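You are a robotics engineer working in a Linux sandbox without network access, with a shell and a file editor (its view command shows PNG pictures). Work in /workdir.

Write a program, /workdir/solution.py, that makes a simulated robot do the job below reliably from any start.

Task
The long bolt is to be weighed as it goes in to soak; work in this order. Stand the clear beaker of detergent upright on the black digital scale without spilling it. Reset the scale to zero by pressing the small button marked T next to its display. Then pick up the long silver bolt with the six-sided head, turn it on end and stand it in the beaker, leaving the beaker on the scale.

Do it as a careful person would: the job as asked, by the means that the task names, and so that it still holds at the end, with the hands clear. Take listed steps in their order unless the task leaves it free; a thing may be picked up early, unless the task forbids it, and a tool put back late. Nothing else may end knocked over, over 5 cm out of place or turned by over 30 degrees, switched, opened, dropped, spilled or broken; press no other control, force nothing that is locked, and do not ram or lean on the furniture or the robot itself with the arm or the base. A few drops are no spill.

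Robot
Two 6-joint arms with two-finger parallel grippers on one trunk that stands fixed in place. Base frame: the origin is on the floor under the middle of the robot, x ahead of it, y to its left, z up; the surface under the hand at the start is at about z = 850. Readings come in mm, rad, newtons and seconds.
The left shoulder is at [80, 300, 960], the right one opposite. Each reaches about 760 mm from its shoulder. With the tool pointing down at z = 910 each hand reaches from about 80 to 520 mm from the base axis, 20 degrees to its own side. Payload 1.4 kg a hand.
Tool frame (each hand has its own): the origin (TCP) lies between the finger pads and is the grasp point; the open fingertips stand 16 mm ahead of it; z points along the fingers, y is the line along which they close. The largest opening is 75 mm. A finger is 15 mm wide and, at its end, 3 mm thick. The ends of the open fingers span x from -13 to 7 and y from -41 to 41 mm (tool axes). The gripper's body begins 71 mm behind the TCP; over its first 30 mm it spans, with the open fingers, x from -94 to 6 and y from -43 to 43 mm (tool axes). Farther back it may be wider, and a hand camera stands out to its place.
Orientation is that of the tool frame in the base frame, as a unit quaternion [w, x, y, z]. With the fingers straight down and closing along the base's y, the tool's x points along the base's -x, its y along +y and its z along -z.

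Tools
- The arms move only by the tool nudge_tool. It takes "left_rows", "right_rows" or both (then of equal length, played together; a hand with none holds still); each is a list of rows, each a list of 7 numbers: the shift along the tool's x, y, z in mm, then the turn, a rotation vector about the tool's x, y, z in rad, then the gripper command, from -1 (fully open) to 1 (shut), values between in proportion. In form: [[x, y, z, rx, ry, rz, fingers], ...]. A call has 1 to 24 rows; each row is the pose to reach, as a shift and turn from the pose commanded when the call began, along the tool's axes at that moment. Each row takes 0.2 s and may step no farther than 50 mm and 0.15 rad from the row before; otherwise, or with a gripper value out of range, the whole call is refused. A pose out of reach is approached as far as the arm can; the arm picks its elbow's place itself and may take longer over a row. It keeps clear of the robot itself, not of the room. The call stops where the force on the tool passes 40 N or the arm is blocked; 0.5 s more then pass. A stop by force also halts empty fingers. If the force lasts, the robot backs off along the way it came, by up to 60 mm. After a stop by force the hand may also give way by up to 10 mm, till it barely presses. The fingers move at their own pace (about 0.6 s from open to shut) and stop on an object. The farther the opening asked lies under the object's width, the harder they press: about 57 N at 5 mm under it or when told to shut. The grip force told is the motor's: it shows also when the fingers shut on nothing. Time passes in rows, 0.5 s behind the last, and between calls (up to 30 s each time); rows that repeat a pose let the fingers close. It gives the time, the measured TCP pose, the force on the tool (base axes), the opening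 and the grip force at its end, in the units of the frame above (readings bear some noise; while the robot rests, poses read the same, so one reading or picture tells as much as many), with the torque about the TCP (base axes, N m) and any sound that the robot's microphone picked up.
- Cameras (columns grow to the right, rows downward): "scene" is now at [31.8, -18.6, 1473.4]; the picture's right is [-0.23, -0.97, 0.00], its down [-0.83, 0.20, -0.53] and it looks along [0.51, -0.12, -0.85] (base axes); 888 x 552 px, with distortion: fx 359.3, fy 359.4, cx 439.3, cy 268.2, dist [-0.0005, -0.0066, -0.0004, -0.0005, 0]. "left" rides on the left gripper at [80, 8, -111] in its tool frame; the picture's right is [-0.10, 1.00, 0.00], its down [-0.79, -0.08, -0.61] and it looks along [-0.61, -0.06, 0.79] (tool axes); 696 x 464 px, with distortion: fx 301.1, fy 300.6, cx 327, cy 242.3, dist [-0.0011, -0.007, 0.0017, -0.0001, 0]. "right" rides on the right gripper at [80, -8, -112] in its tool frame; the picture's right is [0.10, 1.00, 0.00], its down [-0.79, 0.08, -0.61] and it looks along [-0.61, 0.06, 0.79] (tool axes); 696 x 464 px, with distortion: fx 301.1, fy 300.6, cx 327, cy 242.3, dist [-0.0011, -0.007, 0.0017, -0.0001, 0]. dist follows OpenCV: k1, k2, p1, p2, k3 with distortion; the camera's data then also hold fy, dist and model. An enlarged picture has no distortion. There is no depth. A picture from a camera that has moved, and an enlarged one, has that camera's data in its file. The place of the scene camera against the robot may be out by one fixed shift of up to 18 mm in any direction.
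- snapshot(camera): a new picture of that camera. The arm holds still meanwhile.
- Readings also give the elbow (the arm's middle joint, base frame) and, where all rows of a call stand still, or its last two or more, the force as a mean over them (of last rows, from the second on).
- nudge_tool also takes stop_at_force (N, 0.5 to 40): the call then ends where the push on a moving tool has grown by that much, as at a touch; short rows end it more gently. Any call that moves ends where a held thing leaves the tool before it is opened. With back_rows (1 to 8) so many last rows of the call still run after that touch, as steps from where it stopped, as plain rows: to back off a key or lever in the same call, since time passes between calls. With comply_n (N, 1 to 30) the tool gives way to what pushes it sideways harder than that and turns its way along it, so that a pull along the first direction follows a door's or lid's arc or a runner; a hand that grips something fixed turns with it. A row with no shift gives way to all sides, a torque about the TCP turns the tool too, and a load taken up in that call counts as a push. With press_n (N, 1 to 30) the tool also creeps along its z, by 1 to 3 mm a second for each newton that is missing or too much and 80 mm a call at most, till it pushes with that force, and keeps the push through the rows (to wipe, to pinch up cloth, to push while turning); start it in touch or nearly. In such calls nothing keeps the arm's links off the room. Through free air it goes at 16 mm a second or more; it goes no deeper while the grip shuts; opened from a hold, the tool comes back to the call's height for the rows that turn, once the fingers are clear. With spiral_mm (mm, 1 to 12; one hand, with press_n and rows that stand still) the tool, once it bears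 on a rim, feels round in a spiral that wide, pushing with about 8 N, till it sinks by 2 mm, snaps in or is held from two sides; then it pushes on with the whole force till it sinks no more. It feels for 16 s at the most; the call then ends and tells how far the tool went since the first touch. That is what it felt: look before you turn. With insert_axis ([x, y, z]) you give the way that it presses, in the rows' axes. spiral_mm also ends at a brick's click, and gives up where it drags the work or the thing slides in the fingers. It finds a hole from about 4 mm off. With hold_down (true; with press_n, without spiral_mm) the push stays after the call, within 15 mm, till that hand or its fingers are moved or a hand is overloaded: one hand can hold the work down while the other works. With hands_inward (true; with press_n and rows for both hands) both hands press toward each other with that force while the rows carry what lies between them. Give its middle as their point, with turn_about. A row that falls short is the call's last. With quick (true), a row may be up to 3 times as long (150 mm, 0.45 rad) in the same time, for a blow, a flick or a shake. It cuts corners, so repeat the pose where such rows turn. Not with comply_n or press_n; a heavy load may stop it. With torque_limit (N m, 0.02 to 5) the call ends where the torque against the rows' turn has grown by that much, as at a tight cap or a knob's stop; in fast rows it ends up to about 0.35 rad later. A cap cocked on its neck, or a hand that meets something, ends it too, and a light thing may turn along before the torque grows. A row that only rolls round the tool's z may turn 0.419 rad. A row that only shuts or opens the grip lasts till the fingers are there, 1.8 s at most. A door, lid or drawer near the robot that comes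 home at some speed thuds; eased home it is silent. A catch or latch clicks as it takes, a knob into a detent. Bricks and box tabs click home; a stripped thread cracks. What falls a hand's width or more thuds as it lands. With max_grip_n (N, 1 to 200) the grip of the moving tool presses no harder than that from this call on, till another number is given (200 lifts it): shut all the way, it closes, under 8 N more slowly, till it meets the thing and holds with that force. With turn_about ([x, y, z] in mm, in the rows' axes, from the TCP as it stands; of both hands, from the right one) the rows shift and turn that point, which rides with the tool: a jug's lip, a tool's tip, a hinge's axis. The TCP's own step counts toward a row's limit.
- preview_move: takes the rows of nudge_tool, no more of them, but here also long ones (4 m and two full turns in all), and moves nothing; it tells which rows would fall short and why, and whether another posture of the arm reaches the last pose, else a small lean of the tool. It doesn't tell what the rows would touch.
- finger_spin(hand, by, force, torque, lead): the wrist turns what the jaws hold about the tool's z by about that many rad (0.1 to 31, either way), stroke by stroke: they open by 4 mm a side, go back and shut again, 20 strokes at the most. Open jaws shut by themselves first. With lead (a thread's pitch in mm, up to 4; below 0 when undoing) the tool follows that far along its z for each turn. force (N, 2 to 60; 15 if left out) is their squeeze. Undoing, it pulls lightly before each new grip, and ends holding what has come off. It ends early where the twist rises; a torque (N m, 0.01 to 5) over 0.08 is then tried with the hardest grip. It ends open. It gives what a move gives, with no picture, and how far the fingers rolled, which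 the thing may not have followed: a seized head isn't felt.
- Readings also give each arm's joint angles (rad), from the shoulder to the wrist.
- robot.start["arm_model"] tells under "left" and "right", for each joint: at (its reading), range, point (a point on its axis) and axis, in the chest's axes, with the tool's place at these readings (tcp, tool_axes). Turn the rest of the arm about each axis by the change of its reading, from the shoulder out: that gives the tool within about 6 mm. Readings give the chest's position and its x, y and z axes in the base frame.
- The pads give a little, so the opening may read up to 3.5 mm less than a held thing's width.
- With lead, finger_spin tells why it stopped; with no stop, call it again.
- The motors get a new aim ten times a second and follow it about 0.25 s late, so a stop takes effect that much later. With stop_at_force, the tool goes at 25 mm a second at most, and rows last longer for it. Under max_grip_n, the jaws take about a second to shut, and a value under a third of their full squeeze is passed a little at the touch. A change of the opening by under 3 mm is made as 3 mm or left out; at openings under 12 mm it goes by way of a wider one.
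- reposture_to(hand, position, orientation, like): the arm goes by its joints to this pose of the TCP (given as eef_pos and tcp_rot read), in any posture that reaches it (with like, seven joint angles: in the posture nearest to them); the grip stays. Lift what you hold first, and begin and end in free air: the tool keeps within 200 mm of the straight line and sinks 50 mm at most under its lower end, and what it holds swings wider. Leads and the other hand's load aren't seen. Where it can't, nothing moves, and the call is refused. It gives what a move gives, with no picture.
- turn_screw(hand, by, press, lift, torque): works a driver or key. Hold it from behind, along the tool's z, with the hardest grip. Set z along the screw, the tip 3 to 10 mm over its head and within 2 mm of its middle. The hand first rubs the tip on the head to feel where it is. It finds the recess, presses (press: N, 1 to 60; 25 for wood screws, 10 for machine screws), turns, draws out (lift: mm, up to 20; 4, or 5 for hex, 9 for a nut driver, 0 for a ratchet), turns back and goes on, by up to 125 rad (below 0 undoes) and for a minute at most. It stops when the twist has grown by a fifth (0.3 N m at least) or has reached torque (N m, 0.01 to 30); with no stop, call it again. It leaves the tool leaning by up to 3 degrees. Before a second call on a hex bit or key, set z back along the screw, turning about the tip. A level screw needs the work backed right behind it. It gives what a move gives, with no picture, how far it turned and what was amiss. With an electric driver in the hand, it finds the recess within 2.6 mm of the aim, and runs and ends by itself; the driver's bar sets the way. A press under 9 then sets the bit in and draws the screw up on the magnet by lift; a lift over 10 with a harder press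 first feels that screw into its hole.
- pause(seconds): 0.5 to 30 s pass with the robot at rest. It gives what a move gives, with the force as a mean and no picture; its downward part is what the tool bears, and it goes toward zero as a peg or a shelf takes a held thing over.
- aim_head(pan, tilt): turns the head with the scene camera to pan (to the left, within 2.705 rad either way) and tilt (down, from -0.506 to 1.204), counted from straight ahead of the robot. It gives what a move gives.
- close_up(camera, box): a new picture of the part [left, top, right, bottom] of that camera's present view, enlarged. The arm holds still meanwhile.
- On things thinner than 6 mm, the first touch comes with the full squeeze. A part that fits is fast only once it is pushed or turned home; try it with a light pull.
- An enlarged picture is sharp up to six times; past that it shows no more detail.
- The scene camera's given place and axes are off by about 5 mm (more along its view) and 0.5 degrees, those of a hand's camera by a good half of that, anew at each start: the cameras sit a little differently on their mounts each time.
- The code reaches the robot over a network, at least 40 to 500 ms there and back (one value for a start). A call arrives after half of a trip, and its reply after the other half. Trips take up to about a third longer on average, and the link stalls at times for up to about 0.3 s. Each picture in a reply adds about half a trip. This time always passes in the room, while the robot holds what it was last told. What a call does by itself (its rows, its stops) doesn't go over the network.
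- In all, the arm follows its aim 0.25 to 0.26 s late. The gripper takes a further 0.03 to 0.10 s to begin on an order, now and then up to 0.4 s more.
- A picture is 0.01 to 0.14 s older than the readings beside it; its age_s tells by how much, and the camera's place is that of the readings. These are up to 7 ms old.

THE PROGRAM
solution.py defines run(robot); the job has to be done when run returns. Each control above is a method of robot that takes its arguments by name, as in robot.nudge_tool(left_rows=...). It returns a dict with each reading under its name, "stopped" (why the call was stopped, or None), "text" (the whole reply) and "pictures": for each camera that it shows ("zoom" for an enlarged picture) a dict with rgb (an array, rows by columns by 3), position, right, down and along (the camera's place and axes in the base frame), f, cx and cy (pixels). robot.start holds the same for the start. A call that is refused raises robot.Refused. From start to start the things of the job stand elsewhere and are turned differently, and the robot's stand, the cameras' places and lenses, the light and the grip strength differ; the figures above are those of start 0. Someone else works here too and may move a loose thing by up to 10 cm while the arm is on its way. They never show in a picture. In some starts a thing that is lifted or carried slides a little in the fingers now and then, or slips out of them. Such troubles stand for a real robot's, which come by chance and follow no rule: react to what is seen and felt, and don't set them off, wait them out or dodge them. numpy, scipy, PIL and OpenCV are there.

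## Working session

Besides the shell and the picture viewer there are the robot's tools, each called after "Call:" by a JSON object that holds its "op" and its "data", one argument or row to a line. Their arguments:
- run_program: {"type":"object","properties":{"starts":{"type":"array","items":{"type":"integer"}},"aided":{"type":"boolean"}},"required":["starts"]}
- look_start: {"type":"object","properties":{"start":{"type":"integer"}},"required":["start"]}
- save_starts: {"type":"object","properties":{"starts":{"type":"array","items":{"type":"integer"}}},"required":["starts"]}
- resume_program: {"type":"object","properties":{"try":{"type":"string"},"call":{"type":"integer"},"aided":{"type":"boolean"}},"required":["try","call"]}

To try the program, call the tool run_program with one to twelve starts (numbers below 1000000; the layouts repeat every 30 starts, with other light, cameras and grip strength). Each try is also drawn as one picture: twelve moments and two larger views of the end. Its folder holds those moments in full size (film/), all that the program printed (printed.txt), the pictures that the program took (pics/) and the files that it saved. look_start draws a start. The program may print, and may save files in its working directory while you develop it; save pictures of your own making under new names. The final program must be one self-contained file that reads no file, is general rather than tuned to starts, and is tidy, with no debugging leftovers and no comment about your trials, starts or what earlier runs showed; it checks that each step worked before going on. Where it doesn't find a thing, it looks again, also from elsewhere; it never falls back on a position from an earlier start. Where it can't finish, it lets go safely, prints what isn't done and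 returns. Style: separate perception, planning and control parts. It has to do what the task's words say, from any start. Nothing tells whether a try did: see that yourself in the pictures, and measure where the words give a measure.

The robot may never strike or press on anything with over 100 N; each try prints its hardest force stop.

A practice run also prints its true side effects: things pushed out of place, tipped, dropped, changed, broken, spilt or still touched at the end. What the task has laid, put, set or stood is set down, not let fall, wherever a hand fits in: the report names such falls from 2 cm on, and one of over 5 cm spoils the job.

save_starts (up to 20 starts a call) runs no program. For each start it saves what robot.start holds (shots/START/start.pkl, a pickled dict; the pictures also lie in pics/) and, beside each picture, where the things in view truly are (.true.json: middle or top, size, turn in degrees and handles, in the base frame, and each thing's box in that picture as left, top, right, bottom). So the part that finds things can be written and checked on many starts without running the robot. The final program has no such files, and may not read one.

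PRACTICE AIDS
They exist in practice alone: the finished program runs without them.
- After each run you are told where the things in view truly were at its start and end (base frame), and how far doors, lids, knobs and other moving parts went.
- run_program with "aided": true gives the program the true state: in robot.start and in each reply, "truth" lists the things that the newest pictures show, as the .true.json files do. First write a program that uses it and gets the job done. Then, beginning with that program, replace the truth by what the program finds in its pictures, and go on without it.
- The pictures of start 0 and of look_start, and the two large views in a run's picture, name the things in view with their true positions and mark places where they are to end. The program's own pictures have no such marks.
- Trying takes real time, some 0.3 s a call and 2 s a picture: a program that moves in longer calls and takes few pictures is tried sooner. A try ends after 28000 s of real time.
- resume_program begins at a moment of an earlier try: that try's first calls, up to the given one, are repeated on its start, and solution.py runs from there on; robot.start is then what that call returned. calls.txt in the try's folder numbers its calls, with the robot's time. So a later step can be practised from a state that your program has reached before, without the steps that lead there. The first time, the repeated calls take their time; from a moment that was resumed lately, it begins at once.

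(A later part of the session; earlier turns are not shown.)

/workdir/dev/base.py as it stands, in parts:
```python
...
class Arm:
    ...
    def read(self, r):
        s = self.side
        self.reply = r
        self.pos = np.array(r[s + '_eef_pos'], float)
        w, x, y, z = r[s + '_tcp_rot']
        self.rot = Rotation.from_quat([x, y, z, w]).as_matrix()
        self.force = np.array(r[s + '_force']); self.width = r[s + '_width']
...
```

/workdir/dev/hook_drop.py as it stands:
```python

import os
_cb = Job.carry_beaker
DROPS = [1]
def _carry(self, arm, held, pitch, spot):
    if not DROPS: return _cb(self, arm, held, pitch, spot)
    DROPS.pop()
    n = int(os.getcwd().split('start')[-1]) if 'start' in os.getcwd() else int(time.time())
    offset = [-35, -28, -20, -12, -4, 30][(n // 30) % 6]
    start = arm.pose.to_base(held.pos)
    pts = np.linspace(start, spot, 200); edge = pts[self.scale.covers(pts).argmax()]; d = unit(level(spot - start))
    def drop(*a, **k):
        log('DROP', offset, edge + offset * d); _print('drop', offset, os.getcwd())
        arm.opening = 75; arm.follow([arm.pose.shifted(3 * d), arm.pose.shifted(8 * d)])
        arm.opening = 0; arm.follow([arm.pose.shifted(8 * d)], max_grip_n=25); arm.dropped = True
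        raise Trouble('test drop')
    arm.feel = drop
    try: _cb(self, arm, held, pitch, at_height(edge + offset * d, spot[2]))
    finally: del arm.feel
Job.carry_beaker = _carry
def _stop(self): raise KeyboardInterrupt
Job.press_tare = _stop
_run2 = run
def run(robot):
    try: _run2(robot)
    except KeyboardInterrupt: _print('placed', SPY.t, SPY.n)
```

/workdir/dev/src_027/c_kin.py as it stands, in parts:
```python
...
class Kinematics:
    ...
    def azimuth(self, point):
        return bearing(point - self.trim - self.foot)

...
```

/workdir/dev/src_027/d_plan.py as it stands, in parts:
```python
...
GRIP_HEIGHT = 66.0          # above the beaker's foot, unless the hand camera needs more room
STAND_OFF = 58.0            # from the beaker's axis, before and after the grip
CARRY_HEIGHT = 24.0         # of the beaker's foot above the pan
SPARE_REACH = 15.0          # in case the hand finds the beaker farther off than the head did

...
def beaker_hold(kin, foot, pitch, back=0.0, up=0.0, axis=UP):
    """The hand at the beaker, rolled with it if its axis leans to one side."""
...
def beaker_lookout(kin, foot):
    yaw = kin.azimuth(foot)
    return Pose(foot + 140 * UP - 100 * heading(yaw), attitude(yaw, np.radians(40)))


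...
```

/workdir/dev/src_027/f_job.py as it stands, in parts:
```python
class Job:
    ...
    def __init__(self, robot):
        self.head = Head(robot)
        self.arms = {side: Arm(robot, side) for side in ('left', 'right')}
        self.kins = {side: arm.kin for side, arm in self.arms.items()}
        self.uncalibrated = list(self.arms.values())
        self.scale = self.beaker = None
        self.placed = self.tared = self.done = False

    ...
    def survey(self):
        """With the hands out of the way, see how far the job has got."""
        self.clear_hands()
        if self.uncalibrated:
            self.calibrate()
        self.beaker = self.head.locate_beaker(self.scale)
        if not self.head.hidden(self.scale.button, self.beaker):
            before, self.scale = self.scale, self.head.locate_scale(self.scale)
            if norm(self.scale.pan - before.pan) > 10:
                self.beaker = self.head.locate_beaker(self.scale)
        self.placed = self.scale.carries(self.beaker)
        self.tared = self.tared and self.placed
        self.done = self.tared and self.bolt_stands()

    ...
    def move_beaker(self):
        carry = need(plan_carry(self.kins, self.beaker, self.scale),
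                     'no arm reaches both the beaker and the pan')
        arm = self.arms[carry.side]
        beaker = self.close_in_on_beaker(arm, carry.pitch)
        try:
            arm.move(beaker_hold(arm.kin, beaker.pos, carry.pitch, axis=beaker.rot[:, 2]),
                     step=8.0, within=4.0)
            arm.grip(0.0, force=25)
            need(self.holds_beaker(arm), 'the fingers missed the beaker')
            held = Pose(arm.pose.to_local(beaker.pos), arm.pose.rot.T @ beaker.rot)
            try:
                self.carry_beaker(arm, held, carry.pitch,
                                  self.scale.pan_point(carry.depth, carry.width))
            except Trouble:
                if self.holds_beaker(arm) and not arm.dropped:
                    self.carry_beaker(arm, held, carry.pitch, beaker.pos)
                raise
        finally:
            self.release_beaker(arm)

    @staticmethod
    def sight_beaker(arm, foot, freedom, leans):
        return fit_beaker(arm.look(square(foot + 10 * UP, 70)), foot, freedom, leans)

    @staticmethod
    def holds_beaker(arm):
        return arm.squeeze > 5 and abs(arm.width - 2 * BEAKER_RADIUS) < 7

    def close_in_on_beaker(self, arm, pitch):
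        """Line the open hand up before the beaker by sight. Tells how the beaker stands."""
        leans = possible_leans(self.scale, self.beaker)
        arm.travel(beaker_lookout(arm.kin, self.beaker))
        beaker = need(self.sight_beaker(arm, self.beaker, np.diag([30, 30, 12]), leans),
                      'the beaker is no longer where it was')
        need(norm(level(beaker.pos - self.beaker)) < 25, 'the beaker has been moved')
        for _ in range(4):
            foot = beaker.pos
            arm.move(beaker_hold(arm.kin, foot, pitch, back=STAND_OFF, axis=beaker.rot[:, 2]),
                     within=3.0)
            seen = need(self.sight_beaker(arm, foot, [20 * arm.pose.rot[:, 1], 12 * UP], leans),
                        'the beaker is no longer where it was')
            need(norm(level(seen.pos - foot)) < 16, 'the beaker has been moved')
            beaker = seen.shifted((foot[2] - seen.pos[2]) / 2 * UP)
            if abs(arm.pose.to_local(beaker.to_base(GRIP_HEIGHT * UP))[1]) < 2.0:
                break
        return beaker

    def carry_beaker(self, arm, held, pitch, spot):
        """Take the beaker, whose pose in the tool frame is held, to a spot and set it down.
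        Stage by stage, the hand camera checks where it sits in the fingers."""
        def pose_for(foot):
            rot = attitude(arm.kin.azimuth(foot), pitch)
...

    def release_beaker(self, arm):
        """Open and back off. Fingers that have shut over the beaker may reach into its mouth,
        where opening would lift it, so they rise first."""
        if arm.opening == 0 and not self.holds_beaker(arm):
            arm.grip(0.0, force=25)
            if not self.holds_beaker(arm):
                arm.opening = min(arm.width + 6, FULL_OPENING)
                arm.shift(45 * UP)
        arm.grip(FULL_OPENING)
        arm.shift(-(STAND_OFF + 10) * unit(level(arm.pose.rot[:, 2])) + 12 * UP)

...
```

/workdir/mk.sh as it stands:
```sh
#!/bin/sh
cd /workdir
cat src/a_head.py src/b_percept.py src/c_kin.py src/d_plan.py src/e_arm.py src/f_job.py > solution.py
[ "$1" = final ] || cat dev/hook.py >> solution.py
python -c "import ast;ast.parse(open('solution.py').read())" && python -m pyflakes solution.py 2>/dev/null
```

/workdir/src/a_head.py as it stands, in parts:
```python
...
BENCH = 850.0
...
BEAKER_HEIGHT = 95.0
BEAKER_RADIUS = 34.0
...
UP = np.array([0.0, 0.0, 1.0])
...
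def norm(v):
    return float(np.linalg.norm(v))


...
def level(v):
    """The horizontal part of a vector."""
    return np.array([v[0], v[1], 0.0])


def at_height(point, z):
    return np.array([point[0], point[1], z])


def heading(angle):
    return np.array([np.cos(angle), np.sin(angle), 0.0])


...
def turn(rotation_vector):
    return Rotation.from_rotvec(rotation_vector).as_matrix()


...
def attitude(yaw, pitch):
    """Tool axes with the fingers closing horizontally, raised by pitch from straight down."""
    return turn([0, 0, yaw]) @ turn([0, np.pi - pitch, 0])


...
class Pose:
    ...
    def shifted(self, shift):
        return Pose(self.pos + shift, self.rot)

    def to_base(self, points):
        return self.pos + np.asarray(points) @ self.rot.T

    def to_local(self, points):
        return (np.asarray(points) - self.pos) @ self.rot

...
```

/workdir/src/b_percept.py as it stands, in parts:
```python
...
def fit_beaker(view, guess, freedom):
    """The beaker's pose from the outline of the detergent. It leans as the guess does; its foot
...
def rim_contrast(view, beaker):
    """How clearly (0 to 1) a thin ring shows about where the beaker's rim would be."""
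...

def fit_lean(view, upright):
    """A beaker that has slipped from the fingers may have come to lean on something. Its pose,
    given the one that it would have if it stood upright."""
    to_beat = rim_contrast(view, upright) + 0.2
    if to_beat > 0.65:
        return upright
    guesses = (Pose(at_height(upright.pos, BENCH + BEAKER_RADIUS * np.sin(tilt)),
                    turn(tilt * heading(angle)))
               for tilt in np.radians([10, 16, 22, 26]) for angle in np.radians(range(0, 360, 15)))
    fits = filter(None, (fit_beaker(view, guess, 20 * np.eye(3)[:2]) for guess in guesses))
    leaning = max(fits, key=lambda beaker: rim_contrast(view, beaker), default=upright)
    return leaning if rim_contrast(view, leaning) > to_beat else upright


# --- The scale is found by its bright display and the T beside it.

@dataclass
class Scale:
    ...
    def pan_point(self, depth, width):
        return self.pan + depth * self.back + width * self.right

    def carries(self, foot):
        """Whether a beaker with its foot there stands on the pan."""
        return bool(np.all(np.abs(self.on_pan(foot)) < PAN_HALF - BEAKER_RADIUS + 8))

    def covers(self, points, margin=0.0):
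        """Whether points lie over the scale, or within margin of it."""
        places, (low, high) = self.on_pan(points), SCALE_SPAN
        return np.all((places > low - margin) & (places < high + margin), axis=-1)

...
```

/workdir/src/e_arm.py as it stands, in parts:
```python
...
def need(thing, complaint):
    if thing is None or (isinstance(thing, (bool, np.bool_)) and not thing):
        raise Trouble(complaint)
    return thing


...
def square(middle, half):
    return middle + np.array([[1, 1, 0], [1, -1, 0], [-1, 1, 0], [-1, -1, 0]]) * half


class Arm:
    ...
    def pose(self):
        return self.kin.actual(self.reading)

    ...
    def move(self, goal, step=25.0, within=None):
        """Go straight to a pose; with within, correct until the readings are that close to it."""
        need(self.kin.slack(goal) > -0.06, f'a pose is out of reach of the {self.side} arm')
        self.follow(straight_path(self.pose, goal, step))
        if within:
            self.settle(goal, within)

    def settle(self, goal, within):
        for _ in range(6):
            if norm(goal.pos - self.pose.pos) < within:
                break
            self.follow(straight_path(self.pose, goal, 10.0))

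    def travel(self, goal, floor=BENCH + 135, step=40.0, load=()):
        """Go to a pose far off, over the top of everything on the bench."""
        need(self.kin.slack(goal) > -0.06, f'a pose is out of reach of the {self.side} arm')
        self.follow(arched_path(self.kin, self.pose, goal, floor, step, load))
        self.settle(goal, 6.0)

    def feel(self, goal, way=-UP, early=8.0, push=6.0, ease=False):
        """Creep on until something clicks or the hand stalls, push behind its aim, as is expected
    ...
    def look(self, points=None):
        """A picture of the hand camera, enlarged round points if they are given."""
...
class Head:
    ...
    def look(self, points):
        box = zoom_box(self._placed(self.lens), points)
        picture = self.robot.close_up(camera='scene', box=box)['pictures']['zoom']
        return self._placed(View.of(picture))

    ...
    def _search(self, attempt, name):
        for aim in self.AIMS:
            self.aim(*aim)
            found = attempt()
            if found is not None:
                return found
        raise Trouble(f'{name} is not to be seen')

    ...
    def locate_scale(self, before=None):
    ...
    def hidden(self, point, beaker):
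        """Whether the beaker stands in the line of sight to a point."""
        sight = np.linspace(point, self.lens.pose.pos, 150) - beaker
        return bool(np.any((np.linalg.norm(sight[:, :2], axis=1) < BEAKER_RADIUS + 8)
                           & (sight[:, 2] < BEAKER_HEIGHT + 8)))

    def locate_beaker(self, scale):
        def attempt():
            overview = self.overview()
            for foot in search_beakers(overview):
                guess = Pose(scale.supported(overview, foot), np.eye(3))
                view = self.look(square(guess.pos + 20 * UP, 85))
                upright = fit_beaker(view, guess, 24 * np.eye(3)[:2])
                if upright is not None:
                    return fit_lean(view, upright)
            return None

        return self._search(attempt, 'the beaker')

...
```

```bash
cd /workdir; python - <<'E'
p='src/b_percept.py'; s=open(p).read()
a,b=s.index('def fit_lean'), s.index('# --- The scale is found')
s=s[:a]+'''def fit_lean(view, upright):
    """A beaker that has slipped from the fingers may have come to lean on something. Its pose,
    given the one that it would have if it stood upright; None if it neither stands nor leans."""
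    options = [(rim_contrast(view, upright) + 0.15, upright)]
    if options[0][0] < 0.6:
        for tilt, angle in itertools.product(np.radians([10, 16, 22, 26]),
                                             np.radians(range(0, 360, 15))):
            foot = at_height(upright.pos, BENCH + BEAKER_RADIUS * np.sin(tilt))
            leaning = fit_beaker(view, Pose(foot, turn(tilt * heading(angle))), 20 * np.eye(3)[:2])
            if leaning is not None:
                options.append((rim_contrast(view, leaning), leaning))
    contrast, beaker = max(options, key=lambda option: option[0])
    return beaker if contrast > 0.5 else None


'''+s[b:]
open(p,'w').write(s)

p='src/e_arm.py'; s=open(p).read()
s=s.replace('''                if upright is not None:
                    return fit_lean(view, upright)
''','''                beaker = upright and fit_lean(view, upright)
                if beaker is not None:
                    return beaker
''')
s=s.replace("return self._search(attempt, 'the beaker')","return self._search(attempt, 'a standing beaker')")
open(p,'w').write(s)

p='src/d_plan.py'; s=open(p).read()
s=s.replace('''SPARE_REACH = 15.0 ''','''CARRY_STAGE = 50.0          # from one look at the carried beaker to the next
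SPARE_REACH = 15.0 ''')
open(p,'w').write(s)

p='src/f_job.py'; s=open(p).read()
s=s.replace("self.scale = self.beaker = None\n","self.scale = self.beaker = self.lean = None\n")
old=s[s.index("        self.beaker = self.head.locate_beaker(self.scale)\n        if not self.head.hidden"):s.index("        self.tared = self.tared and self.placed")]
new='''        beaker = self.head.locate_beaker(self.scale)
        if not self.head.hidden(self.scale.button, beaker.pos):
            before, self.scale = self.scale, self.head.locate_scale(self.scale)
            if norm(self.scale.pan - before.pan) > 10:
                beaker = self.head.locate_beaker(self.scale)
        self.beaker, self.lean = beaker.pos, beaker.rot
        self.placed = self.scale.carries(self.beaker) and self.lean[2, 2] > 0.99
'''
s=s.replace(old,new)
old=s[s.index("            try:\n                self.carry_beaker(arm, held"):s.index("    def release_beaker")]
new='''            self.carry_beaker(arm, held, carry.pitch,
                              self.scale.pan_point(carry.depth, carry.width))
        finally:
            self.release_beaker(arm)

    @staticmethod
    def sight_beaker(arm, guess, freedom):
        return fit_beaker(arm.look(square(guess.pos + 10 * UP, 70)), guess, freedom)

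    @staticmethod
    def holds_beaker(arm):
        return arm.squeeze > 5 and abs(arm.width - 2 * BEAKER_RADIUS) < 7

    def close_in_on_beaker(self, arm, pitch):
        """Line the open hand up before the beaker by sight. Tells how the beaker stands."""
        arm.travel(beaker_lookout(arm.kin, self.beaker))
        beaker = need(self.sight_beaker(arm, Pose(self.beaker, self.lean), np.diag([30, 30, 12])),
                      'the beaker is no longer where it was')
        need(norm(level(beaker.pos - self.beaker)) < 25, 'the beaker has been moved')
        for _ in range(4):
            foot = beaker.pos
            arm.move(beaker_hold(arm.kin, foot, pitch, back=STAND_OFF, axis=self.lean[:, 2]),
                     within=3.0)
            seen = need(self.sight_beaker(arm, beaker, [20 * arm.pose.rot[:, 1], 12 * UP]),
                        'the beaker is no longer where it was')
            need(norm(level(seen.pos - foot)) < 16, 'the beaker has been moved')
            beaker = seen.shifted((foot[2] - seen.pos[2]) / 2 * UP)
            if abs(arm.pose.to_local(beaker.to_base(GRIP_HEIGHT * UP))[1]) < 2.0:
                break
        return beaker

    def carry_beaker(self, arm, held, pitch, spot):
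        """Take the beaker, whose pose in the tool frame is held, to a spot and set it down.
        Stage by stage, the hand camera checks where it sits in the fingers. If it cannot be
        carried on, it is set down at the last place on its way where it can stand."""
        def pose_for(foot):
            rot = attitude(arm.kin.azimuth(foot), pitch)
            dip = BEAKER_RADIUS * norm(level(rot @ held.rot[:, 2]))
            return Pose(foot + dip * UP - rot @ held.pos, rot)

        def set_down(place, above):
            arm.move(pose_for(place + above * UP), step=12.0, within=4.0)
            arm.feel(pose_for(place), early=14.0, ease=True)

        refuge = arm.pose.to_base(held.pos)
        stages = int(np.ceil(norm(level(spot - refuge)) / CARRY_STAGE))
        try:
            for place in np.linspace(at_height(refuge, spot[2]), spot, stages + 1):
                arm.move(pose_for(place + CARRY_HEIGHT * UP), step=12.0, within=6.0)
                need(self.holds_beaker(arm), 'the beaker has left the fingers')
                if self.scale.carries(place):
                    refuge = place
                elif not self.scale.covers(place, BEAKER_RADIUS + 10):
                    refuge = at_height(place, BENCH)
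                before, held = held, self.sight_held_beaker(arm, held)
                need(held is before or norm(held.pos) < BEAKER_HEIGHT - 8,
                     'the beaker has slid down in the fingers')
                arm.settle(pose_for(place + CARRY_HEIGHT * UP), 6.0)
            set_down(spot, CARRY_HEIGHT)
        except Trouble:
            if self.holds_beaker(arm) and not arm.dropped:
                set_down(refuge, max(arm.pose.to_base(held.pos)[2] - refuge[2], 10.0))
            raise

    def sight_held_beaker(self, arm, held):
        """The beaker's present pose in the tool frame. Its detergent leaves the picture only
        where it has slid far down."""
        guess = Pose(arm.pose.to_base(held.pos), arm.pose.rot @ held.rot)
        seen = self.sight_beaker(arm, guess, [24 * UP]) or guess.shifted(-30 * UP)
        if norm(seen.pos - guess.pos) < 5:
            return held
        return replace(held, pos=arm.pose.to_local(seen.pos) * [1, 0, 1])

'''
s=s.replace(old,new)
open(p,'w').write(s)
E
./mk.sh; awk 'length>100' src/*.py; grep -n "possible_leans\|UPRIGHT" src/*.py; sed -n '/def move_beaker/,/def sight_beaker/p' src/f_job.py
```

```text
    def move_beaker(self):
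        carry = need(plan_carry(self.kins, self.beaker, self.scale),
                     'no arm reaches both the beaker and the pan')
        arm = self.arms[carry.side]
        beaker = self.close_in_on_beaker(arm, carry.pitch)
        try:
            arm.move(beaker_hold(arm.kin, beaker.pos, carry.pitch, axis=beaker.rot[:, 2]),
                     step=8.0, within=4.0)
            arm.grip(0.0, force=25)
            need(self.holds_beaker(arm), 'the fingers missed the beaker')
            held = Pose(arm.pose.to_local(beaker.pos), arm.pose.rot.T @ beaker.rot)
            self.carry_beaker(arm, held, carry.pitch,
                              self.scale.pan_point(carry.depth, carry.width))
        finally:
            self.release_beaker(arm)

    @staticmethod
    def sight_beaker(arm, guess, freedom):
```

```bash
cd /workdir; ./mk.sh; cat dev/hook_drop.py >> solution.py; python -c "import ast;ast.parse(open('solution.py').read())"
```

```text
(no output)
```

Call:
{"op": "run_program", "data": {
  "starts": [449,421,455,440,457,493],
  "aided": true
}}

```text
start 449: the program ran to its end; ended at 301 s after 167 calls; force stops 0; side effects: detergent cup tipped; spilled 52 ml or g; something was spilt; picture: runs/028_start449/film.png
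truly, at the start (base frame, mm): cup of bath detergent middle [489.0, 94.0, 897.0], turned 66.0 degrees; small digital scale pan top [678.0, -30.0, 868.0], turned -90.0 degrees; small digital scale tare button middle [574.0, -85.0, 869.0], slid to -0.0 (shut 0.0, open 2.0); long hex bolt middle [387.0, -74.0, 856.0], turned 137.0 degrees; face gear middle [505.0, -360.0, 857.0], turned -90.0 degrees; motor end shield middle [625.0, -400.0, 860.0], turned -90.0 degrees; scorched armature middle [420.0, -550.0, 871.0], turned -90.0 degrees; new armature middle [495.0, -550.0, 871.0], turned -90.0 degrees; grease brush middle [345.0, -570.0, 858.0], turned -90.0 degrees; hammer gear case middle [720.0, 306.0, 894.0], turned -67.0 degrees; hammer plug middle [637.0, 566.0, 866.0], turned -60.0 degrees; fuse test key middle [621.0, -606.0, 880.0], slid to -0.0 (shut 0.0, open 2.0); small digital scale middle [660.0, -30.0, 859.0], turned -90.0 degrees; hammer armature middle [746.0, 459.0, 893.0], turned to -0.0 degrees (shut 0.0, open 360.0); press ram middle [790.0, -320.0, 1042.0], slid to 0.0 (shut 0.0, open 32.0); armature tester switch middle [729.0, -594.0, 885.0], turned to -9.0 degrees (shut -9.0, open 9.0)
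truly, at the end (base frame, mm): cup of bath detergent middle [649.0, 144.0, 884.0], turned 159.0 degrees; small digital scale pan top [678.0, -30.0, 868.0], turned -90.0 degrees; small digital scale tare button middle [574.0, -85.0, 869.0], slid to -0.0 (shut 0.0, open 2.0); long hex bolt middle [387.0, -74.0, 856.0], turned 137.0 degrees; scorched armature middle [420.0, -550.0, 871.0], turned -90.0 degrees; face gear middle [505.0, -360.0, 857.0], turned -90.0 degrees; grease brush middle [345.0, -570.0, 858.0], turned -90.0 degrees; new armature middle [495.0, -550.0, 871.0], turned -90.0 degrees; crank gear in the case middle [664.0, 406.0, 917.0], turned to -0.0 degrees (shut 0.0, open 360.0); ball bearing started in its seat middle [625.0, -400.0, 872.0], slid to 0.0 (shut 0.0, open 6.0); motor end shield middle [625.0, -400.0, 860.0], turned -90.0 degrees; fuse test key middle [621.0, -606.0, 880.0], slid to -0.0 (shut 0.0, open 2.0); hammer plug middle [637.0, 566.0, 866.0], turned -60.0 degrees; hammer gear case middle [720.0, 306.0, 894.0], turned -67.0 degrees; press ram middle [790.0, -320.0, 1042.0], slid to 0.0 (shut 0.0, open 32.0)
truly, parts that move: small digital scale tare button slides from 0 (shut) to 2 (open) mm: -0 at the start, -0 to -0 on the way, -0 at the end; fuse test key slides from 0 (shut) to 2 (open) mm: -0 at the start, -0 to -0 on the way, -0 at the end; hammer armature turns from 0 (shut) to 360 (open) degrees: -0 at the start, -0 to -0 on the way, -0 at the end; press ram slides from 0 (shut) to 32 (open) mm: 0 at the start, 0 to 0 on the way, 0 at the end; armature tester switch turns from -9 (shut) to 9 (open) degrees: -9 at the start, -9 to -9 on the way, -9 at the end; ball bearing started in its seat slides from 0 (shut) to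 6 (open) mm: 0 at the start, 0 to 0 on the way, 0 at the end; crank gear in the case turns from 0 (shut) to 360 (open) degrees: -0 at the start, -0 to -0 on the way, -0 at the end; press lever turns from 0 (shut) to 140 (open) degrees: -0 at the start, -0 to -0 on the way, -0 at the end
drop -20 /workdir/runs/028_start449
[77.9] Looking again: test drop.
[115.7] Looking again: stopped in row 4 (right hand): the held thing left the tool; the commanded pose is now the measured one.
[148.6] Looking again: the fingers missed the beaker.
[183.2] Looking again: the fingers missed the beaker.
[200.5] Looking again: the beaker is no longer where it was.
[212.4] Looking again: the beaker has been moved.
[224.0] Looking again: the beaker has been moved.
[235.9] Looking again: the beaker has been moved.
[256.6] Looking again: the beaker has been moved.
[272.9] Looking again: the beaker has been moved.
[285.1] Looking again: the beaker has been moved.
[296.9] Looking again: the beaker has been moved.
[300.7] Not done: standing the beaker on the scale, zeroing the scale, standing the bolt in the beaker.
end 300.7 167

start 421: the program ran to its end; ended at 116 s after 91 calls; force stops 0; side effects: none; picture: runs/028_start421/film.png
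truly, at the start (base frame, mm): cup of bath detergent middle [527.0, 228.0, 897.0], turned 176.0 degrees; small digital scale pan top [678.0, -30.0, 868.0], turned -90.0 degrees; small digital scale tare button middle [574.0, -85.0, 869.0], slid to -0.0 (shut 0.0, open 2.0); long hex bolt middle [412.0, -204.0, 856.0], turned -163.0 degrees; face gear middle [505.0, -360.0, 857.0], turned -90.0 degrees; motor end shield middle [625.0, -400.0, 860.0], turned -90.0 degrees; scorched armature middle [420.0, -550.0, 871.0], turned -90.0 degrees; new armature middle [495.0, -550.0, 871.0], turned -90.0 degrees; grease brush middle [345.0, -570.0, 858.0], turned -90.0 degrees; small digital scale middle [660.0, -30.0, 859.0], turned -90.0 degrees; crank gear in the case middle [664.0, 406.0, 917.0], turned to -0.0 degrees (shut 0.0, open 360.0); fuse test key middle [621.0, -606.0, 880.0], slid to -0.0 (shut 0.0, open 2.0); hammer gear case middle [720.0, 306.0, 894.0], turned -67.0 degrees; press ram middle [790.0, -320.0, 1042.0], slid to 0.0 (shut 0.0, open 32.0); hammer plug middle [637.0, 566.0, 866.0], turned -60.0 degrees; armature tester switch middle [729.0, -594.0, 885.0], turned to -9.0 degrees (shut -9.0, open 9.0)
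truly, at the end (base frame, mm): cup of bath detergent middle [672.0, -22.0, 915.0], turned 166.0 degrees; small digital scale pan top [678.0, -30.0, 868.0], turned -90.0 degrees; small digital scale tare button middle [574.0, -85.0, 869.0], slid to -0.0 (shut 0.0, open 2.0); long hex bolt middle [412.0, -204.0, 856.0], turned -163.0 degrees; scorched armature middle [420.0, -550.0, 871.0], turned -90.0 degrees; face gear middle [505.0, -360.0, 857.0], turned -90.0 degrees; new armature middle [495.0, -550.0, 871.0], turned -90.0 degrees; grease brush middle [345.0, -570.0, 858.0], turned -90.0 degrees; ball bearing started in its seat middle [625.0, -400.0, 872.0], slid to 0.0 (shut 0.0, open 6.0); crank gear in the case middle [664.0, 406.0, 917.0], turned to -0.0 degrees (shut 0.0, open 360.0); motor end shield middle [625.0, -400.0, 860.0], turned -90.0 degrees; fuse test key middle [621.0, -606.0, 880.0], slid to -0.0 (shut 0.0, open 2.0); hammer plug middle [637.0, 566.0, 866.0], turned -60.0 degrees; hammer gear case middle [720.0, 306.0, 894.0], turned -67.0 degrees; press ram middle [790.0, -320.0, 1042.0], slid to 0.0 (shut 0.0, open 32.0)
truly, parts that move: small digital scale tare button slides from 0 (shut) to 2 (open) mm: -0 at the start, -0 to -0 on the way, -0 at the end; crank gear in the case turns from 0 (shut) to 360 (open) degrees: -0 at the start, -0 to -0 on the way, -0 at the end; fuse test key slides from 0 (shut) to 2 (open) mm: -0 at the start, -0 to -0 on the way, -0 at the end; press ram slides from 0 (shut) to 32 (open) mm: 0 at the start, 0 to 0 on the way, 0 at the end; armature tester switch turns from -9 (shut) to 9 (open) degrees: -9 at the start, -9 to -9 on the way, -9 at the end; hammer armature turns from 0 (shut) to 360 (open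) degrees: -0 at the start, -0 to -0 on the way, -0 at the end; ball bearing started in its seat slides from 0 (shut) to 6 (open) mm: 0 at the start, 0 to 0 on the way, 0 at the end; bit case lid turns from 0 (shut) to 170 (open) degrees: -0 at the start, -0 to -0 on the way, -0 at the end
[58.6] Looking again: stopped in row 5 (left hand): the held thing left the tool; the commanded pose is now the measured one.
placed 115.1 91

start 455: the program ran to its end; ended at 454 s after 355 calls; force stops 0; side effects: detergent cup tipped; spilled 43 ml or g; something was spilt; picture: runs/028_start455/film.png
truly, at the start (base frame, mm): cup of bath detergent middle [505.0, 232.0, 897.0], turned -43.0 degrees; small digital scale pan top [728.0, 20.0, 868.0], turned -90.0 degrees; small digital scale tare button middle [624.0, -35.0, 869.0], slid to -0.0 (shut 0.0, open 2.0); long hex bolt middle [436.0, -120.0, 856.0], turned -178.0 degrees; face gear middle [555.0, -310.0, 857.0], turned -90.0 degrees; scorched armature middle [470.0, -500.0, 871.0], turned -90.0 degrees; grease brush middle [395.0, -520.0, 858.0], turned -90.0 degrees; new armature middle [545.0, -500.0, 871.0], turned -90.0 degrees; ball bearing started in its seat middle [675.0, -350.0, 872.0], slid to 0.0 (shut 0.0, open 6.0); motor end shield middle [675.0, -350.0, 860.0], turned -90.0 degrees; fuse test key middle [671.0, -556.0, 880.0], slid to -0.0 (shut 0.0, open 2.0); cartridge fuse middle [660.0, -639.0, 855.0], turned -90.0 degrees; crank gear in the case middle [714.0, 456.0, 917.0], turned to -0.0 degrees (shut 0.0, open 360.0); small digital scale middle [710.0, 20.0, 859.0], turned -90.0 degrees; cartridge fuse middle [690.0, -639.0, 855.0], turned -90.0 degrees
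truly, at the end (base frame, mm): cup of bath detergent middle [627.0, 186.0, 884.0], turned 0.0 degrees; small digital scale pan top [728.0, 20.0, 868.0], turned -90.0 degrees; small digital scale tare button middle [624.0, -35.0, 869.0], slid to -0.0 (shut 0.0, open 2.0); long hex bolt middle [436.0, -120.0, 856.0], turned -178.0 degrees; scorched armature middle [470.0, -500.0, 871.0], turned -90.0 degrees; grease brush middle [395.0, -520.0, 858.0], turned -90.0 degrees; new armature middle [545.0, -500.0, 871.0], turned -90.0 degrees; face gear middle [555.0, -310.0, 857.0], turned -90.0 degrees; crank gear in the case middle [714.0, 456.0, 917.0], turned to -0.0 degrees (shut 0.0, open 360.0); ball bearing started in its seat middle [675.0, -350.0, 872.0], slid to 0.0 (shut 0.0, open 6.0); fuse test key middle [671.0, -556.0, 880.0], slid to -0.0 (shut 0.0, open 2.0); motor end shield middle [675.0, -350.0, 860.0], turned -90.0 degrees
truly, parts that move: small digital scale tare button slides from 0 (shut) to 2 (open) mm: -0 at the start, -0 to -0 on the way, -0 at the end; ball bearing started in its seat slides from 0 (shut) to 6 (open) mm: 0 at the start, 0 to 0 on the way, 0 at the end; fuse test key slides from 0 (shut) to 2 (open) mm: -0 at the start, -0 to -0 on the way, -0 at the end; crank gear in the case turns from 0 (shut) to 360 (open) degrees: -0 at the start, -0 to -0 on the way, -0 at the end; press ram slides from 0 (shut) to 32 (open) mm: 0 at the start, 0 to 0 on the way, 0 at the end; armature tester switch turns from -9 (shut) to 9 (open) degrees: -9 at the start, -9 to -9 on the way, -9 at the end; vice jaw slides from 0 (shut) to 80 (open) mm: 0 at the start, 0 to 0 on the way, 0 at the end; hammer armature turns from 0 (shut) to 360 (open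) degrees: -0 at the start, -0 to -0 on the way, -0 at the end
drop -12 /workdir/runs/028_start455
[73.9] Looking again: test drop.
[98.5] Looking again: the beaker is no longer where it was.
[132.7] Looking again: a standing beaker is not to be seen.
[170.8] Looking again: a standing beaker is not to be seen.
[210.0] Looking again: a standing beaker is not to be seen.
[249.1] Looking again: a standing beaker is not to be seen.
[288.0] Looking again: a standing beaker is not to be seen.
[326.3] Looking again: a standing beaker is not to be seen.
[365.2] Looking again: a standing beaker is not to be seen.
[390.7] Looking again: the beaker has been moved.
[426.0] Looking again: a standing beaker is not to be seen.
[451.0] Looking again: the beaker has been moved.
[454.2] Not done: standing the beaker on the scale, zeroing the scale, standing the bolt in the beaker.
end 454.2 355

start 440: the program ran to its end; ended at 147 s after 96 calls; force stops 0; side effects: none; picture: runs/028_start440/film.png
truly, at the start (base frame, mm): cup of bath detergent middle [552.0, 308.0, 897.0], turned 175.0 degrees; small digital scale pan top [678.0, 20.0, 868.0], turned -90.0 degrees; small digital scale tare button middle [574.0, -35.0, 869.0], slid to -0.0 (shut 0.0, open 2.0); long hex bolt middle [439.0, 3.0, 856.0], turned -99.0 degrees; face gear middle [505.0, -310.0, 857.0], turned -90.0 degrees; scorched armature middle [420.0, -500.0, 871.0], turned -90.0 degrees; new armature middle [495.0, -500.0, 871.0], turned -90.0 degrees; ball bearing started in its seat middle [625.0, -350.0, 872.0], slid to 0.0 (shut 0.0, open 6.0); grease brush middle [345.0, -520.0, 858.0], turned -90.0 degrees; motor end shield middle [625.0, -350.0, 860.0], turned -90.0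 degrees; fuse test key middle [621.0, -556.0, 880.0], slid to -0.0 (shut 0.0, open 2.0); hammer plug middle [637.0, 616.0, 866.0], turned -60.0 degrees; cartridge fuse middle [610.0, -639.0, 855.0], turned -90.0 degrees; crank gear in the case middle [664.0, 456.0, 917.0], turned to -0.0 degrees (shut 0.0, open 360.0); armature tester switch middle [729.0, -544.0, 885.0], turned to -9.0 degrees (shut -9.0, open 9.0); small digital scale middle [660.0, 20.0, 859.0], turned -90.0 degrees
truly, at the end (base frame, mm): cup of bath detergent middle [688.0, 8.0, 915.0], turned 165.0 degrees; small digital scale pan top [678.0, 20.0, 868.0], turned -90.0 degrees; small digital scale tare button middle [574.0, -35.0, 869.0], slid to -0.0 (shut 0.0, open 2.0); long hex bolt middle [439.0, 3.0, 856.0], turned -99.0 degrees; scorched armature middle [420.0, -500.0, 871.0], turned -90.0 degrees; grease brush middle [345.0, -520.0, 858.0], turned -90.0 degrees; new armature middle [495.0, -500.0, 871.0], turned -90.0 degrees; face gear middle [505.0, -310.0, 857.0], turned -90.0 degrees; crank gear in the case middle [664.0, 456.0, 917.0], turned to -0.0 degrees (shut 0.0, open 360.0); ball bearing started in its seat middle [625.0, -350.0, 872.0], slid to 0.0 (shut 0.0, open 6.0); motor end shield middle [625.0, -350.0, 860.0], turned -90.0 degrees; fuse test key middle [621.0, -556.0, 880.0], slid to -0.0 (shut 0.0, open 2.0); hammer gear case middle [720.0, 356.0, 894.0], turned -67.0 degrees; hammer plug middle [637.0, 616.0, 866.0], turned -60.0 degrees; cartridge fuse middle [610.0, -639.0, 855.0], turned -90.0 degrees
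truly, parts that move: small digital scale tare button slides from 0 (shut) to 2 (open) mm: -0 at the start, -0 to -0 on the way, -0 at the end; ball bearing started in its seat slides from 0 (shut) to 6 (open) mm: 0 at the start, 0 to 0 on the way, 0 at the end; fuse test key slides from 0 (shut) to 2 (open) mm: -0 at the start, -0 to -0 on the way, -0 at the end; crank gear in the case turns from 0 (shut) to 360 (open) degrees: -0 at the start, -0 to -0 on the way, -0 at the end; armature tester switch turns from -9 (shut) to 9 (open) degrees: -9 at the start, -9 to -9 on the way, -9 at the end; press ram slides from 0 (shut) to 32 (open) mm: 0 at the start, 0 to 0 on the way, 0 at the end; hammer armature turns from 0 (shut) to 360 (open) degrees: -0 at the start, -0 to -0 on the way, -0 at the end; bit case lid turns from 0 (shut) to 170 (open) degrees: -0 at the start, -0 to -0 on the way, -0 at the end
drop -20 /workdir/runs/028_start440
[86.1] Looking again: test drop.
placed 144.6 96

start 457: the program ran to its end; ended at 132 s after 115 calls; force stops 0; side effects: none; picture: runs/028_start457/film.png
truly, at the start (base frame, mm): cup of bath detergent middle [461.0, 230.0, 897.0], turned -113.0 degrees; small digital scale pan top [678.0, -30.0, 868.0], turned -90.0 degrees; small digital scale tare button middle [574.0, -85.0, 869.0], slid to -0.0 (shut 0.0, open 2.0); long hex bolt middle [527.0, -153.0, 856.0], turned 178.0 degrees; face gear middle [505.0, -360.0, 857.0], turned -90.0 degrees; ball bearing started in its seat middle [625.0, -400.0, 872.0], slid to 0.0 (shut 0.0, open 6.0); motor end shield middle [625.0, -400.0, 860.0], turned -90.0 degrees; scorched armature middle [420.0, -550.0, 871.0], turned -90.0 degrees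; new armature middle [495.0, -550.0, 871.0], turned -90.0 degrees; grease brush middle [345.0, -570.0, 858.0], turned -90.0 degrees; crank gear in the case middle [664.0, 406.0, 917.0], turned to -0.0 degrees (shut 0.0, open 360.0); small digital scale middle [660.0, -30.0, 859.0], turned -90.0 degrees; fuse test key middle [621.0, -606.0, 880.0], slid to -0.0 (shut 0.0, open 2.0); hammer gear case middle [720.0, 306.0, 894.0], turned -67.0 degrees; hammer plug middle [637.0, 566.0, 866.0], turned -60.0 degrees; press ram middle [790.0, -320.0, 1042.0], slid to 0.0 (shut 0.0, open 32.0)
truly, at the end (base frame, mm): cup of bath detergent middle [675.0, -31.0, 915.0], turned -143.0 degrees; small digital scale pan top [678.0, -30.0, 868.0], turned -90.0 degrees; small digital scale tare button middle [574.0, -85.0, 869.0], slid to -0.0 (shut 0.0, open 2.0); long hex bolt middle [527.0, -153.0, 856.0], turned 178.0 degrees; scorched armature middle [420.0, -550.0, 871.0], turned -90.0 degrees; face gear middle [505.0, -360.0, 857.0], turned -90.0 degrees; new armature middle [495.0, -550.0, 871.0], turned -90.0 degrees; grease brush middle [345.0, -570.0, 858.0], turned -90.0 degrees; crank gear in the case middle [664.0, 406.0, 917.0], turned to -0.0 degrees (shut 0.0, open 360.0); ball bearing started in its seat middle [625.0, -400.0, 872.0], slid to 0.0 (shut 0.0, open 6.0); motor end shield middle [625.0, -400.0, 860.0], turned -90.0 degrees; hammer plug middle [637.0, 566.0, 866.0], turned -60.0 degrees; hammer gear case middle [720.0, 306.0, 894.0], turned -67.0 degrees; fuse test key middle [621.0, -606.0, 880.0], slid to -0.0 (shut 0.0, open 2.0); press ram middle [790.0, -320.0, 1042.0], slid to 0.0 (shut 0.0, open 32.0); hammer armature middle [746.0, 459.0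, 893.0], turned to -0.0 degrees (shut 0.0, open 360.0)
truly, parts that move: small digital scale tare button slides from 0 (shut) to 2 (open) mm: -0 at the start, -0 to -0 on the way, -0 at the end; ball bearing started in its seat slides from 0 (shut) to 6 (open) mm: 0 at the start, 0 to 0 on the way, 0 at the end; crank gear in the case turns from 0 (shut) to 360 (open) degrees: -0 at the start, -0 to -0 on the way, -0 at the end; fuse test key slides from 0 (shut) to 2 (open) mm: -0 at the start, -0 to -0 on the way, -0 at the end; press ram slides from 0 (shut) to 32 (open) mm: 0 at the start, 0 to 0 on the way, 0 at the end; armature tester switch turns from -9 (shut) to 9 (open) degrees: -9 at the start, -9 to -9 on the way, -9 at the end; hammer armature turns from 0 (shut) to 360 (open) degrees: -0 at the start, -0 to -0 on the way, -0 at the end; press lever turns from 0 (shut) to 140 (open) degrees: -0 at the start, -0 to -0 on the way, -0 at the end
drop -12 /workdir/runs/028_start457
[79.9] Looking again: test drop.
placed 131.4 115

start 493: the program ran to its end; ended at 208 s after 161 calls; force stops 0; side effects: none; picture: runs/028_start493/film.png
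truly, at the start (base frame, mm): cup of bath detergent middle [508.0, 208.0, 897.0], turned -72.0 degrees; small digital scale pan top [778.0, -30.0, 868.0], turned -90.0 degrees; small digital scale tare button middle [674.0, -85.0, 869.0], slid to -0.0 (shut 0.0, open 2.0); long hex bolt middle [468.0, -219.0, 856.0], turned 96.0 degrees; face gear middle [605.0, -360.0, 857.0], turned -90.0 degrees; scorched armature middle [520.0, -550.0, 871.0], turned -90.0 degrees; grease brush middle [445.0, -570.0, 858.0], turned -90.0 degrees; new armature middle [595.0, -550.0, 871.0], turned -90.0 degrees; ball bearing started in its seat middle [725.0, -400.0, 872.0], slid to 0.0 (shut 0.0, open 6.0); motor end shield middle [725.0, -400.0, 860.0], turned -90.0 degrees; fuse test key middle [721.0, -606.0, 880.0], slid to -0.0 (shut 0.0, open 2.0)
truly, at the end (base frame, mm): cup of bath detergent middle [741.0, -45.0, 915.0], turned -86.0 degrees; small digital scale pan top [778.0, -30.0, 868.0], turned -90.0 degrees; small digital scale tare button middle [674.0, -85.0, 869.0], slid to -0.0 (shut 0.0, open 2.0); long hex bolt middle [468.0, -219.0, 856.0], turned 96.0 degrees; grease brush middle [445.0, -570.0, 858.0], turned -90.0 degrees; scorched armature middle [520.0, -550.0, 871.0], turned -90.0 degrees; face gear middle [605.0, -360.0, 857.0], turned -90.0 degrees; new armature middle [595.0, -550.0, 871.0], turned -90.0 degrees; ball bearing started in its seat middle [725.0, -400.0, 872.0], slid to 0.0 (shut 0.0, open 6.0)
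truly, parts that move: small digital scale tare button slides from 0 (shut) to 2 (open) mm: -0 at the start, -0 to -0 on the way, -0 at the end; ball bearing started in its seat slides from 0 (shut) to 6 (open) mm: 0 at the start, 0 to 0 on the way, 0 at the end; fuse test key slides from 0 (shut) to 2 (open) mm: -0 at the start, -0 to -0 on the way, -0 at the end; crank gear in the case turns from 0 (shut) to 360 (open) degrees: -0 at the start, -0 to -0 on the way, -0 at the end; press ram slides from 0 (shut) to 32 (open) mm: 0 at the start, 0 to 0 on the way, 0 at the end; hammer armature turns from 0 (shut) to 360 (open) degrees: -0 at the start, -0 to -0 on the way, -0 at the end; bit case lid turns from 0 (shut) to 170 (open) degrees: -0 at the start, -0 to -0 on the way, -0 at the end; press lever turns from 0 (shut) to 140 (open) degrees: -0 at the start, -0 to -0 on the way, -0 at the end
drop -4 /workdir/runs/028_start493
[67.7] Looking again: test drop.
[100.6] Looking again: stopped in row 6 (right hand): the held thing left the tool; the commanded pose is now the measured one.
[155.3] Looking again: the beaker has slid down in the fingers.
placed 206.9 161
```

```bash
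cd /workdir; for r in 449 455; do echo == $r; awk '/DROP/{f=1} f{print; n++} n>190{exit}' runs/028_start$r/log.txt | awk '/= fit_beaker/{c++; if(c>2 && last) next; last=1; print; next} {last=0; c=0; print}' | cut -c1-170 | grep -v "<park" | sed 's/ F \[[^]]*\]//' | head -52; done
```

```text
== 449
DROP -20 [546.4  65.5 859.7]
   #45 72.7 r 2r [552.3  63.  958.5] p59 w 75.0 0.1 drop<set_down<carry_beaker  
      TRUTH cup [541.0, 70.0, 915.0] yaw 72.0 tilt 1 [866.0, 963.0]
   #46 74.3 r 1r [560.8  58.1 961.8] p60 w 70.5 23.9 drop<set_down<carry_beaker  
      TRUTH cup [550.0, 64.0, 915.0] yaw 70.0 tilt 0 [868.0, 963.0]
   #47 75.7 r 2r [561.7  59.  963.1] p60 w 75.0 0.0 grip<release_beaker<move_beaker  
      TRUTH cup [549.0, 65.0, 915.0] yaw 70.0 tilt 1 [866.0, 964.0]
   #48 77.9 r 7r [511.   19.7 971.1] p60 w 75.0 0.0 shift<release_beaker<move_beaker  
      TRUTH cup [529.0, 65.0, 907.0] yaw 124.0 tilt 23 [846.0, 968.0]
PRINT Looking again: test drop.
   v051 scene overview
   v052 scene locate_beaker
 = fit_beaker [556.4  59.  850. ] tilt 0 to 0
 = fit_beaker [551.1  61.7 855.9] tilt 10 to -90
   v053 scene see_scale
 = reads_zero False
 = plan_carry Carry(right p58 0 0)
   #54 92.4 r 15r [ 471.9   -5.5 1002.2] p40 w 75.0 0.1 travel<close_in_on_beaker<move_beaker  
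   v055 right sight_beaker
 = fit_beaker [555.8  60.4 862. ] tilt 22 to 150
   #56 95.4 r 7r [490.4  38.2 927. ] p60 w 75.0 0.0 move<close_in_on_beaker<move_beaker  
   #57 96.5 r 1r [488.3  37.4 923. ] p60 w 75.0 0.1 settle<move<close_in_on_beaker  
   v058 right sight_beaker
 = fit_beaker [556.6  59.4 865.2] tilt 22 to 150
   #59 98.3 r 1r [488.9  36.7 923.3] p60 w 75.0 0.1 move<close_in_on_beaker<move_beaker  
   v060 right sight_beaker
 = fit_beaker [556.6  59.4 865.6] tilt 22 to 150
   #61 101.7 r 10r [534.2  70.9 927.7] p61 w 75.0 0.0 move<move_beaker  
      TRUTH cup [546.0, 80.0, 908.0] yaw 135.0 tilt 31 [841.0, 975.0]
   #62 103.4 r 2r [535.2  70.2 928.5] p61 w 68.4 22.4 grip<move_beaker  
      TRUTH cup [545.0, 81.0, 908.0] yaw 133.0 tilt 32 [840.0, 975.0]
   #63 105.5 r 6r [545.3  52.4 939.3] p55 w 64.2 18.7 move<carry_beaker<_carry  
      TRUTH cup [557.0, 73.0, 914.0] yaw 134.0 tilt 8 [860.0, 968.0]
   #64 108.4 r 5r [551.7  50.  964. ] p58 w 22.9 0.1 settle<move<carry_beaker stopped in row 4 (right hand): the held thing left the tool; the commande
      TRUTH cup [594.0, 90.0, 906.0] yaw -162.0 tilt 21 [845.0, 966.0]
   #65 109.8 r 2r [552.1  49.5 964.3] p58 w 0.0 45.3 grip<release_beaker<move_beaker  
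   #66 111.7 r 5r [552.9  50.5 998.2] p57 w 6.0 0.2 shift<release_beaker<move_beaker  
   #67 113.4 r 2r [ 552.4   50.6 1000. ] p57 w 74.8 0.1 grip<release_beaker<move_beaker  
   #68 115.7 r 7r [ 498.5    9.5 1015.9] p57 w 74.8 0.2 shift<release_beaker<move_beaker  
PRINT Looking again: stopped in row 4 (right hand): the held thing left the tool; the commanded pose is now the measured one.
   v070 scene overview
   v071 scene locate_beaker
 = fit_beaker [610.9  76.3 850. ] tilt 0 to 0
 = fit_beaker [608.3  83.1 855.9] tilt 10 to -90
== 455
DROP -12 [629.6 119.6 861.8]
   #53 66.7 l 2r [637.7 114.3 970.5] p72 w 74.9 0.0 drop<set_down<carry_beaker  
      TRUTH cup [630.0, 114.0, 915.0] yaw -56.0 tilt 2 [866.0, 965.0]
   #54 67.8 l 1r [644.4 106.8 973.7] p73 w 58.9 0.1 drop<set_down<carry_beaker  
      TRUTH cup [627.0, 186.0, 884.0] yaw 0.0 tilt 89 [833.0, 934.0]
   #55 68.8 l 2r [644.8 106.9 973.5] p73 w 34.9 0.1 grip<release_beaker<move_beaker  
   #56 70.5 l 5r [ 646.1  106.4 1002.2] p72 w 41.0 0.1 shift<release_beaker<move_beaker  
   #57 71.8 l 2r [ 646.2  106.5 1002.4] p72 w 74.9 0.0 grip<release_beaker<move_beaker  
   #58 73.9 l 7r [ 582.6  128.  1020.2] p72 w 74.9 0.0 shift<release_beaker<move_beaker  
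PRINT Looking again: test drop.
   v061 scene overview
   v062 scene locate_beaker
 = fit_beaker [616.9 287.6 850. ] tilt 0 to 0
 = fit_beaker [595.5 283.6 855.9] tilt 10 to -90
   v063 scene locate_beaker
 = fit_beaker [585.8 273.8 850. ] tilt 0 to 0
 = fit_beaker [587.9 279.2 855.9] tilt 10 to -90
```

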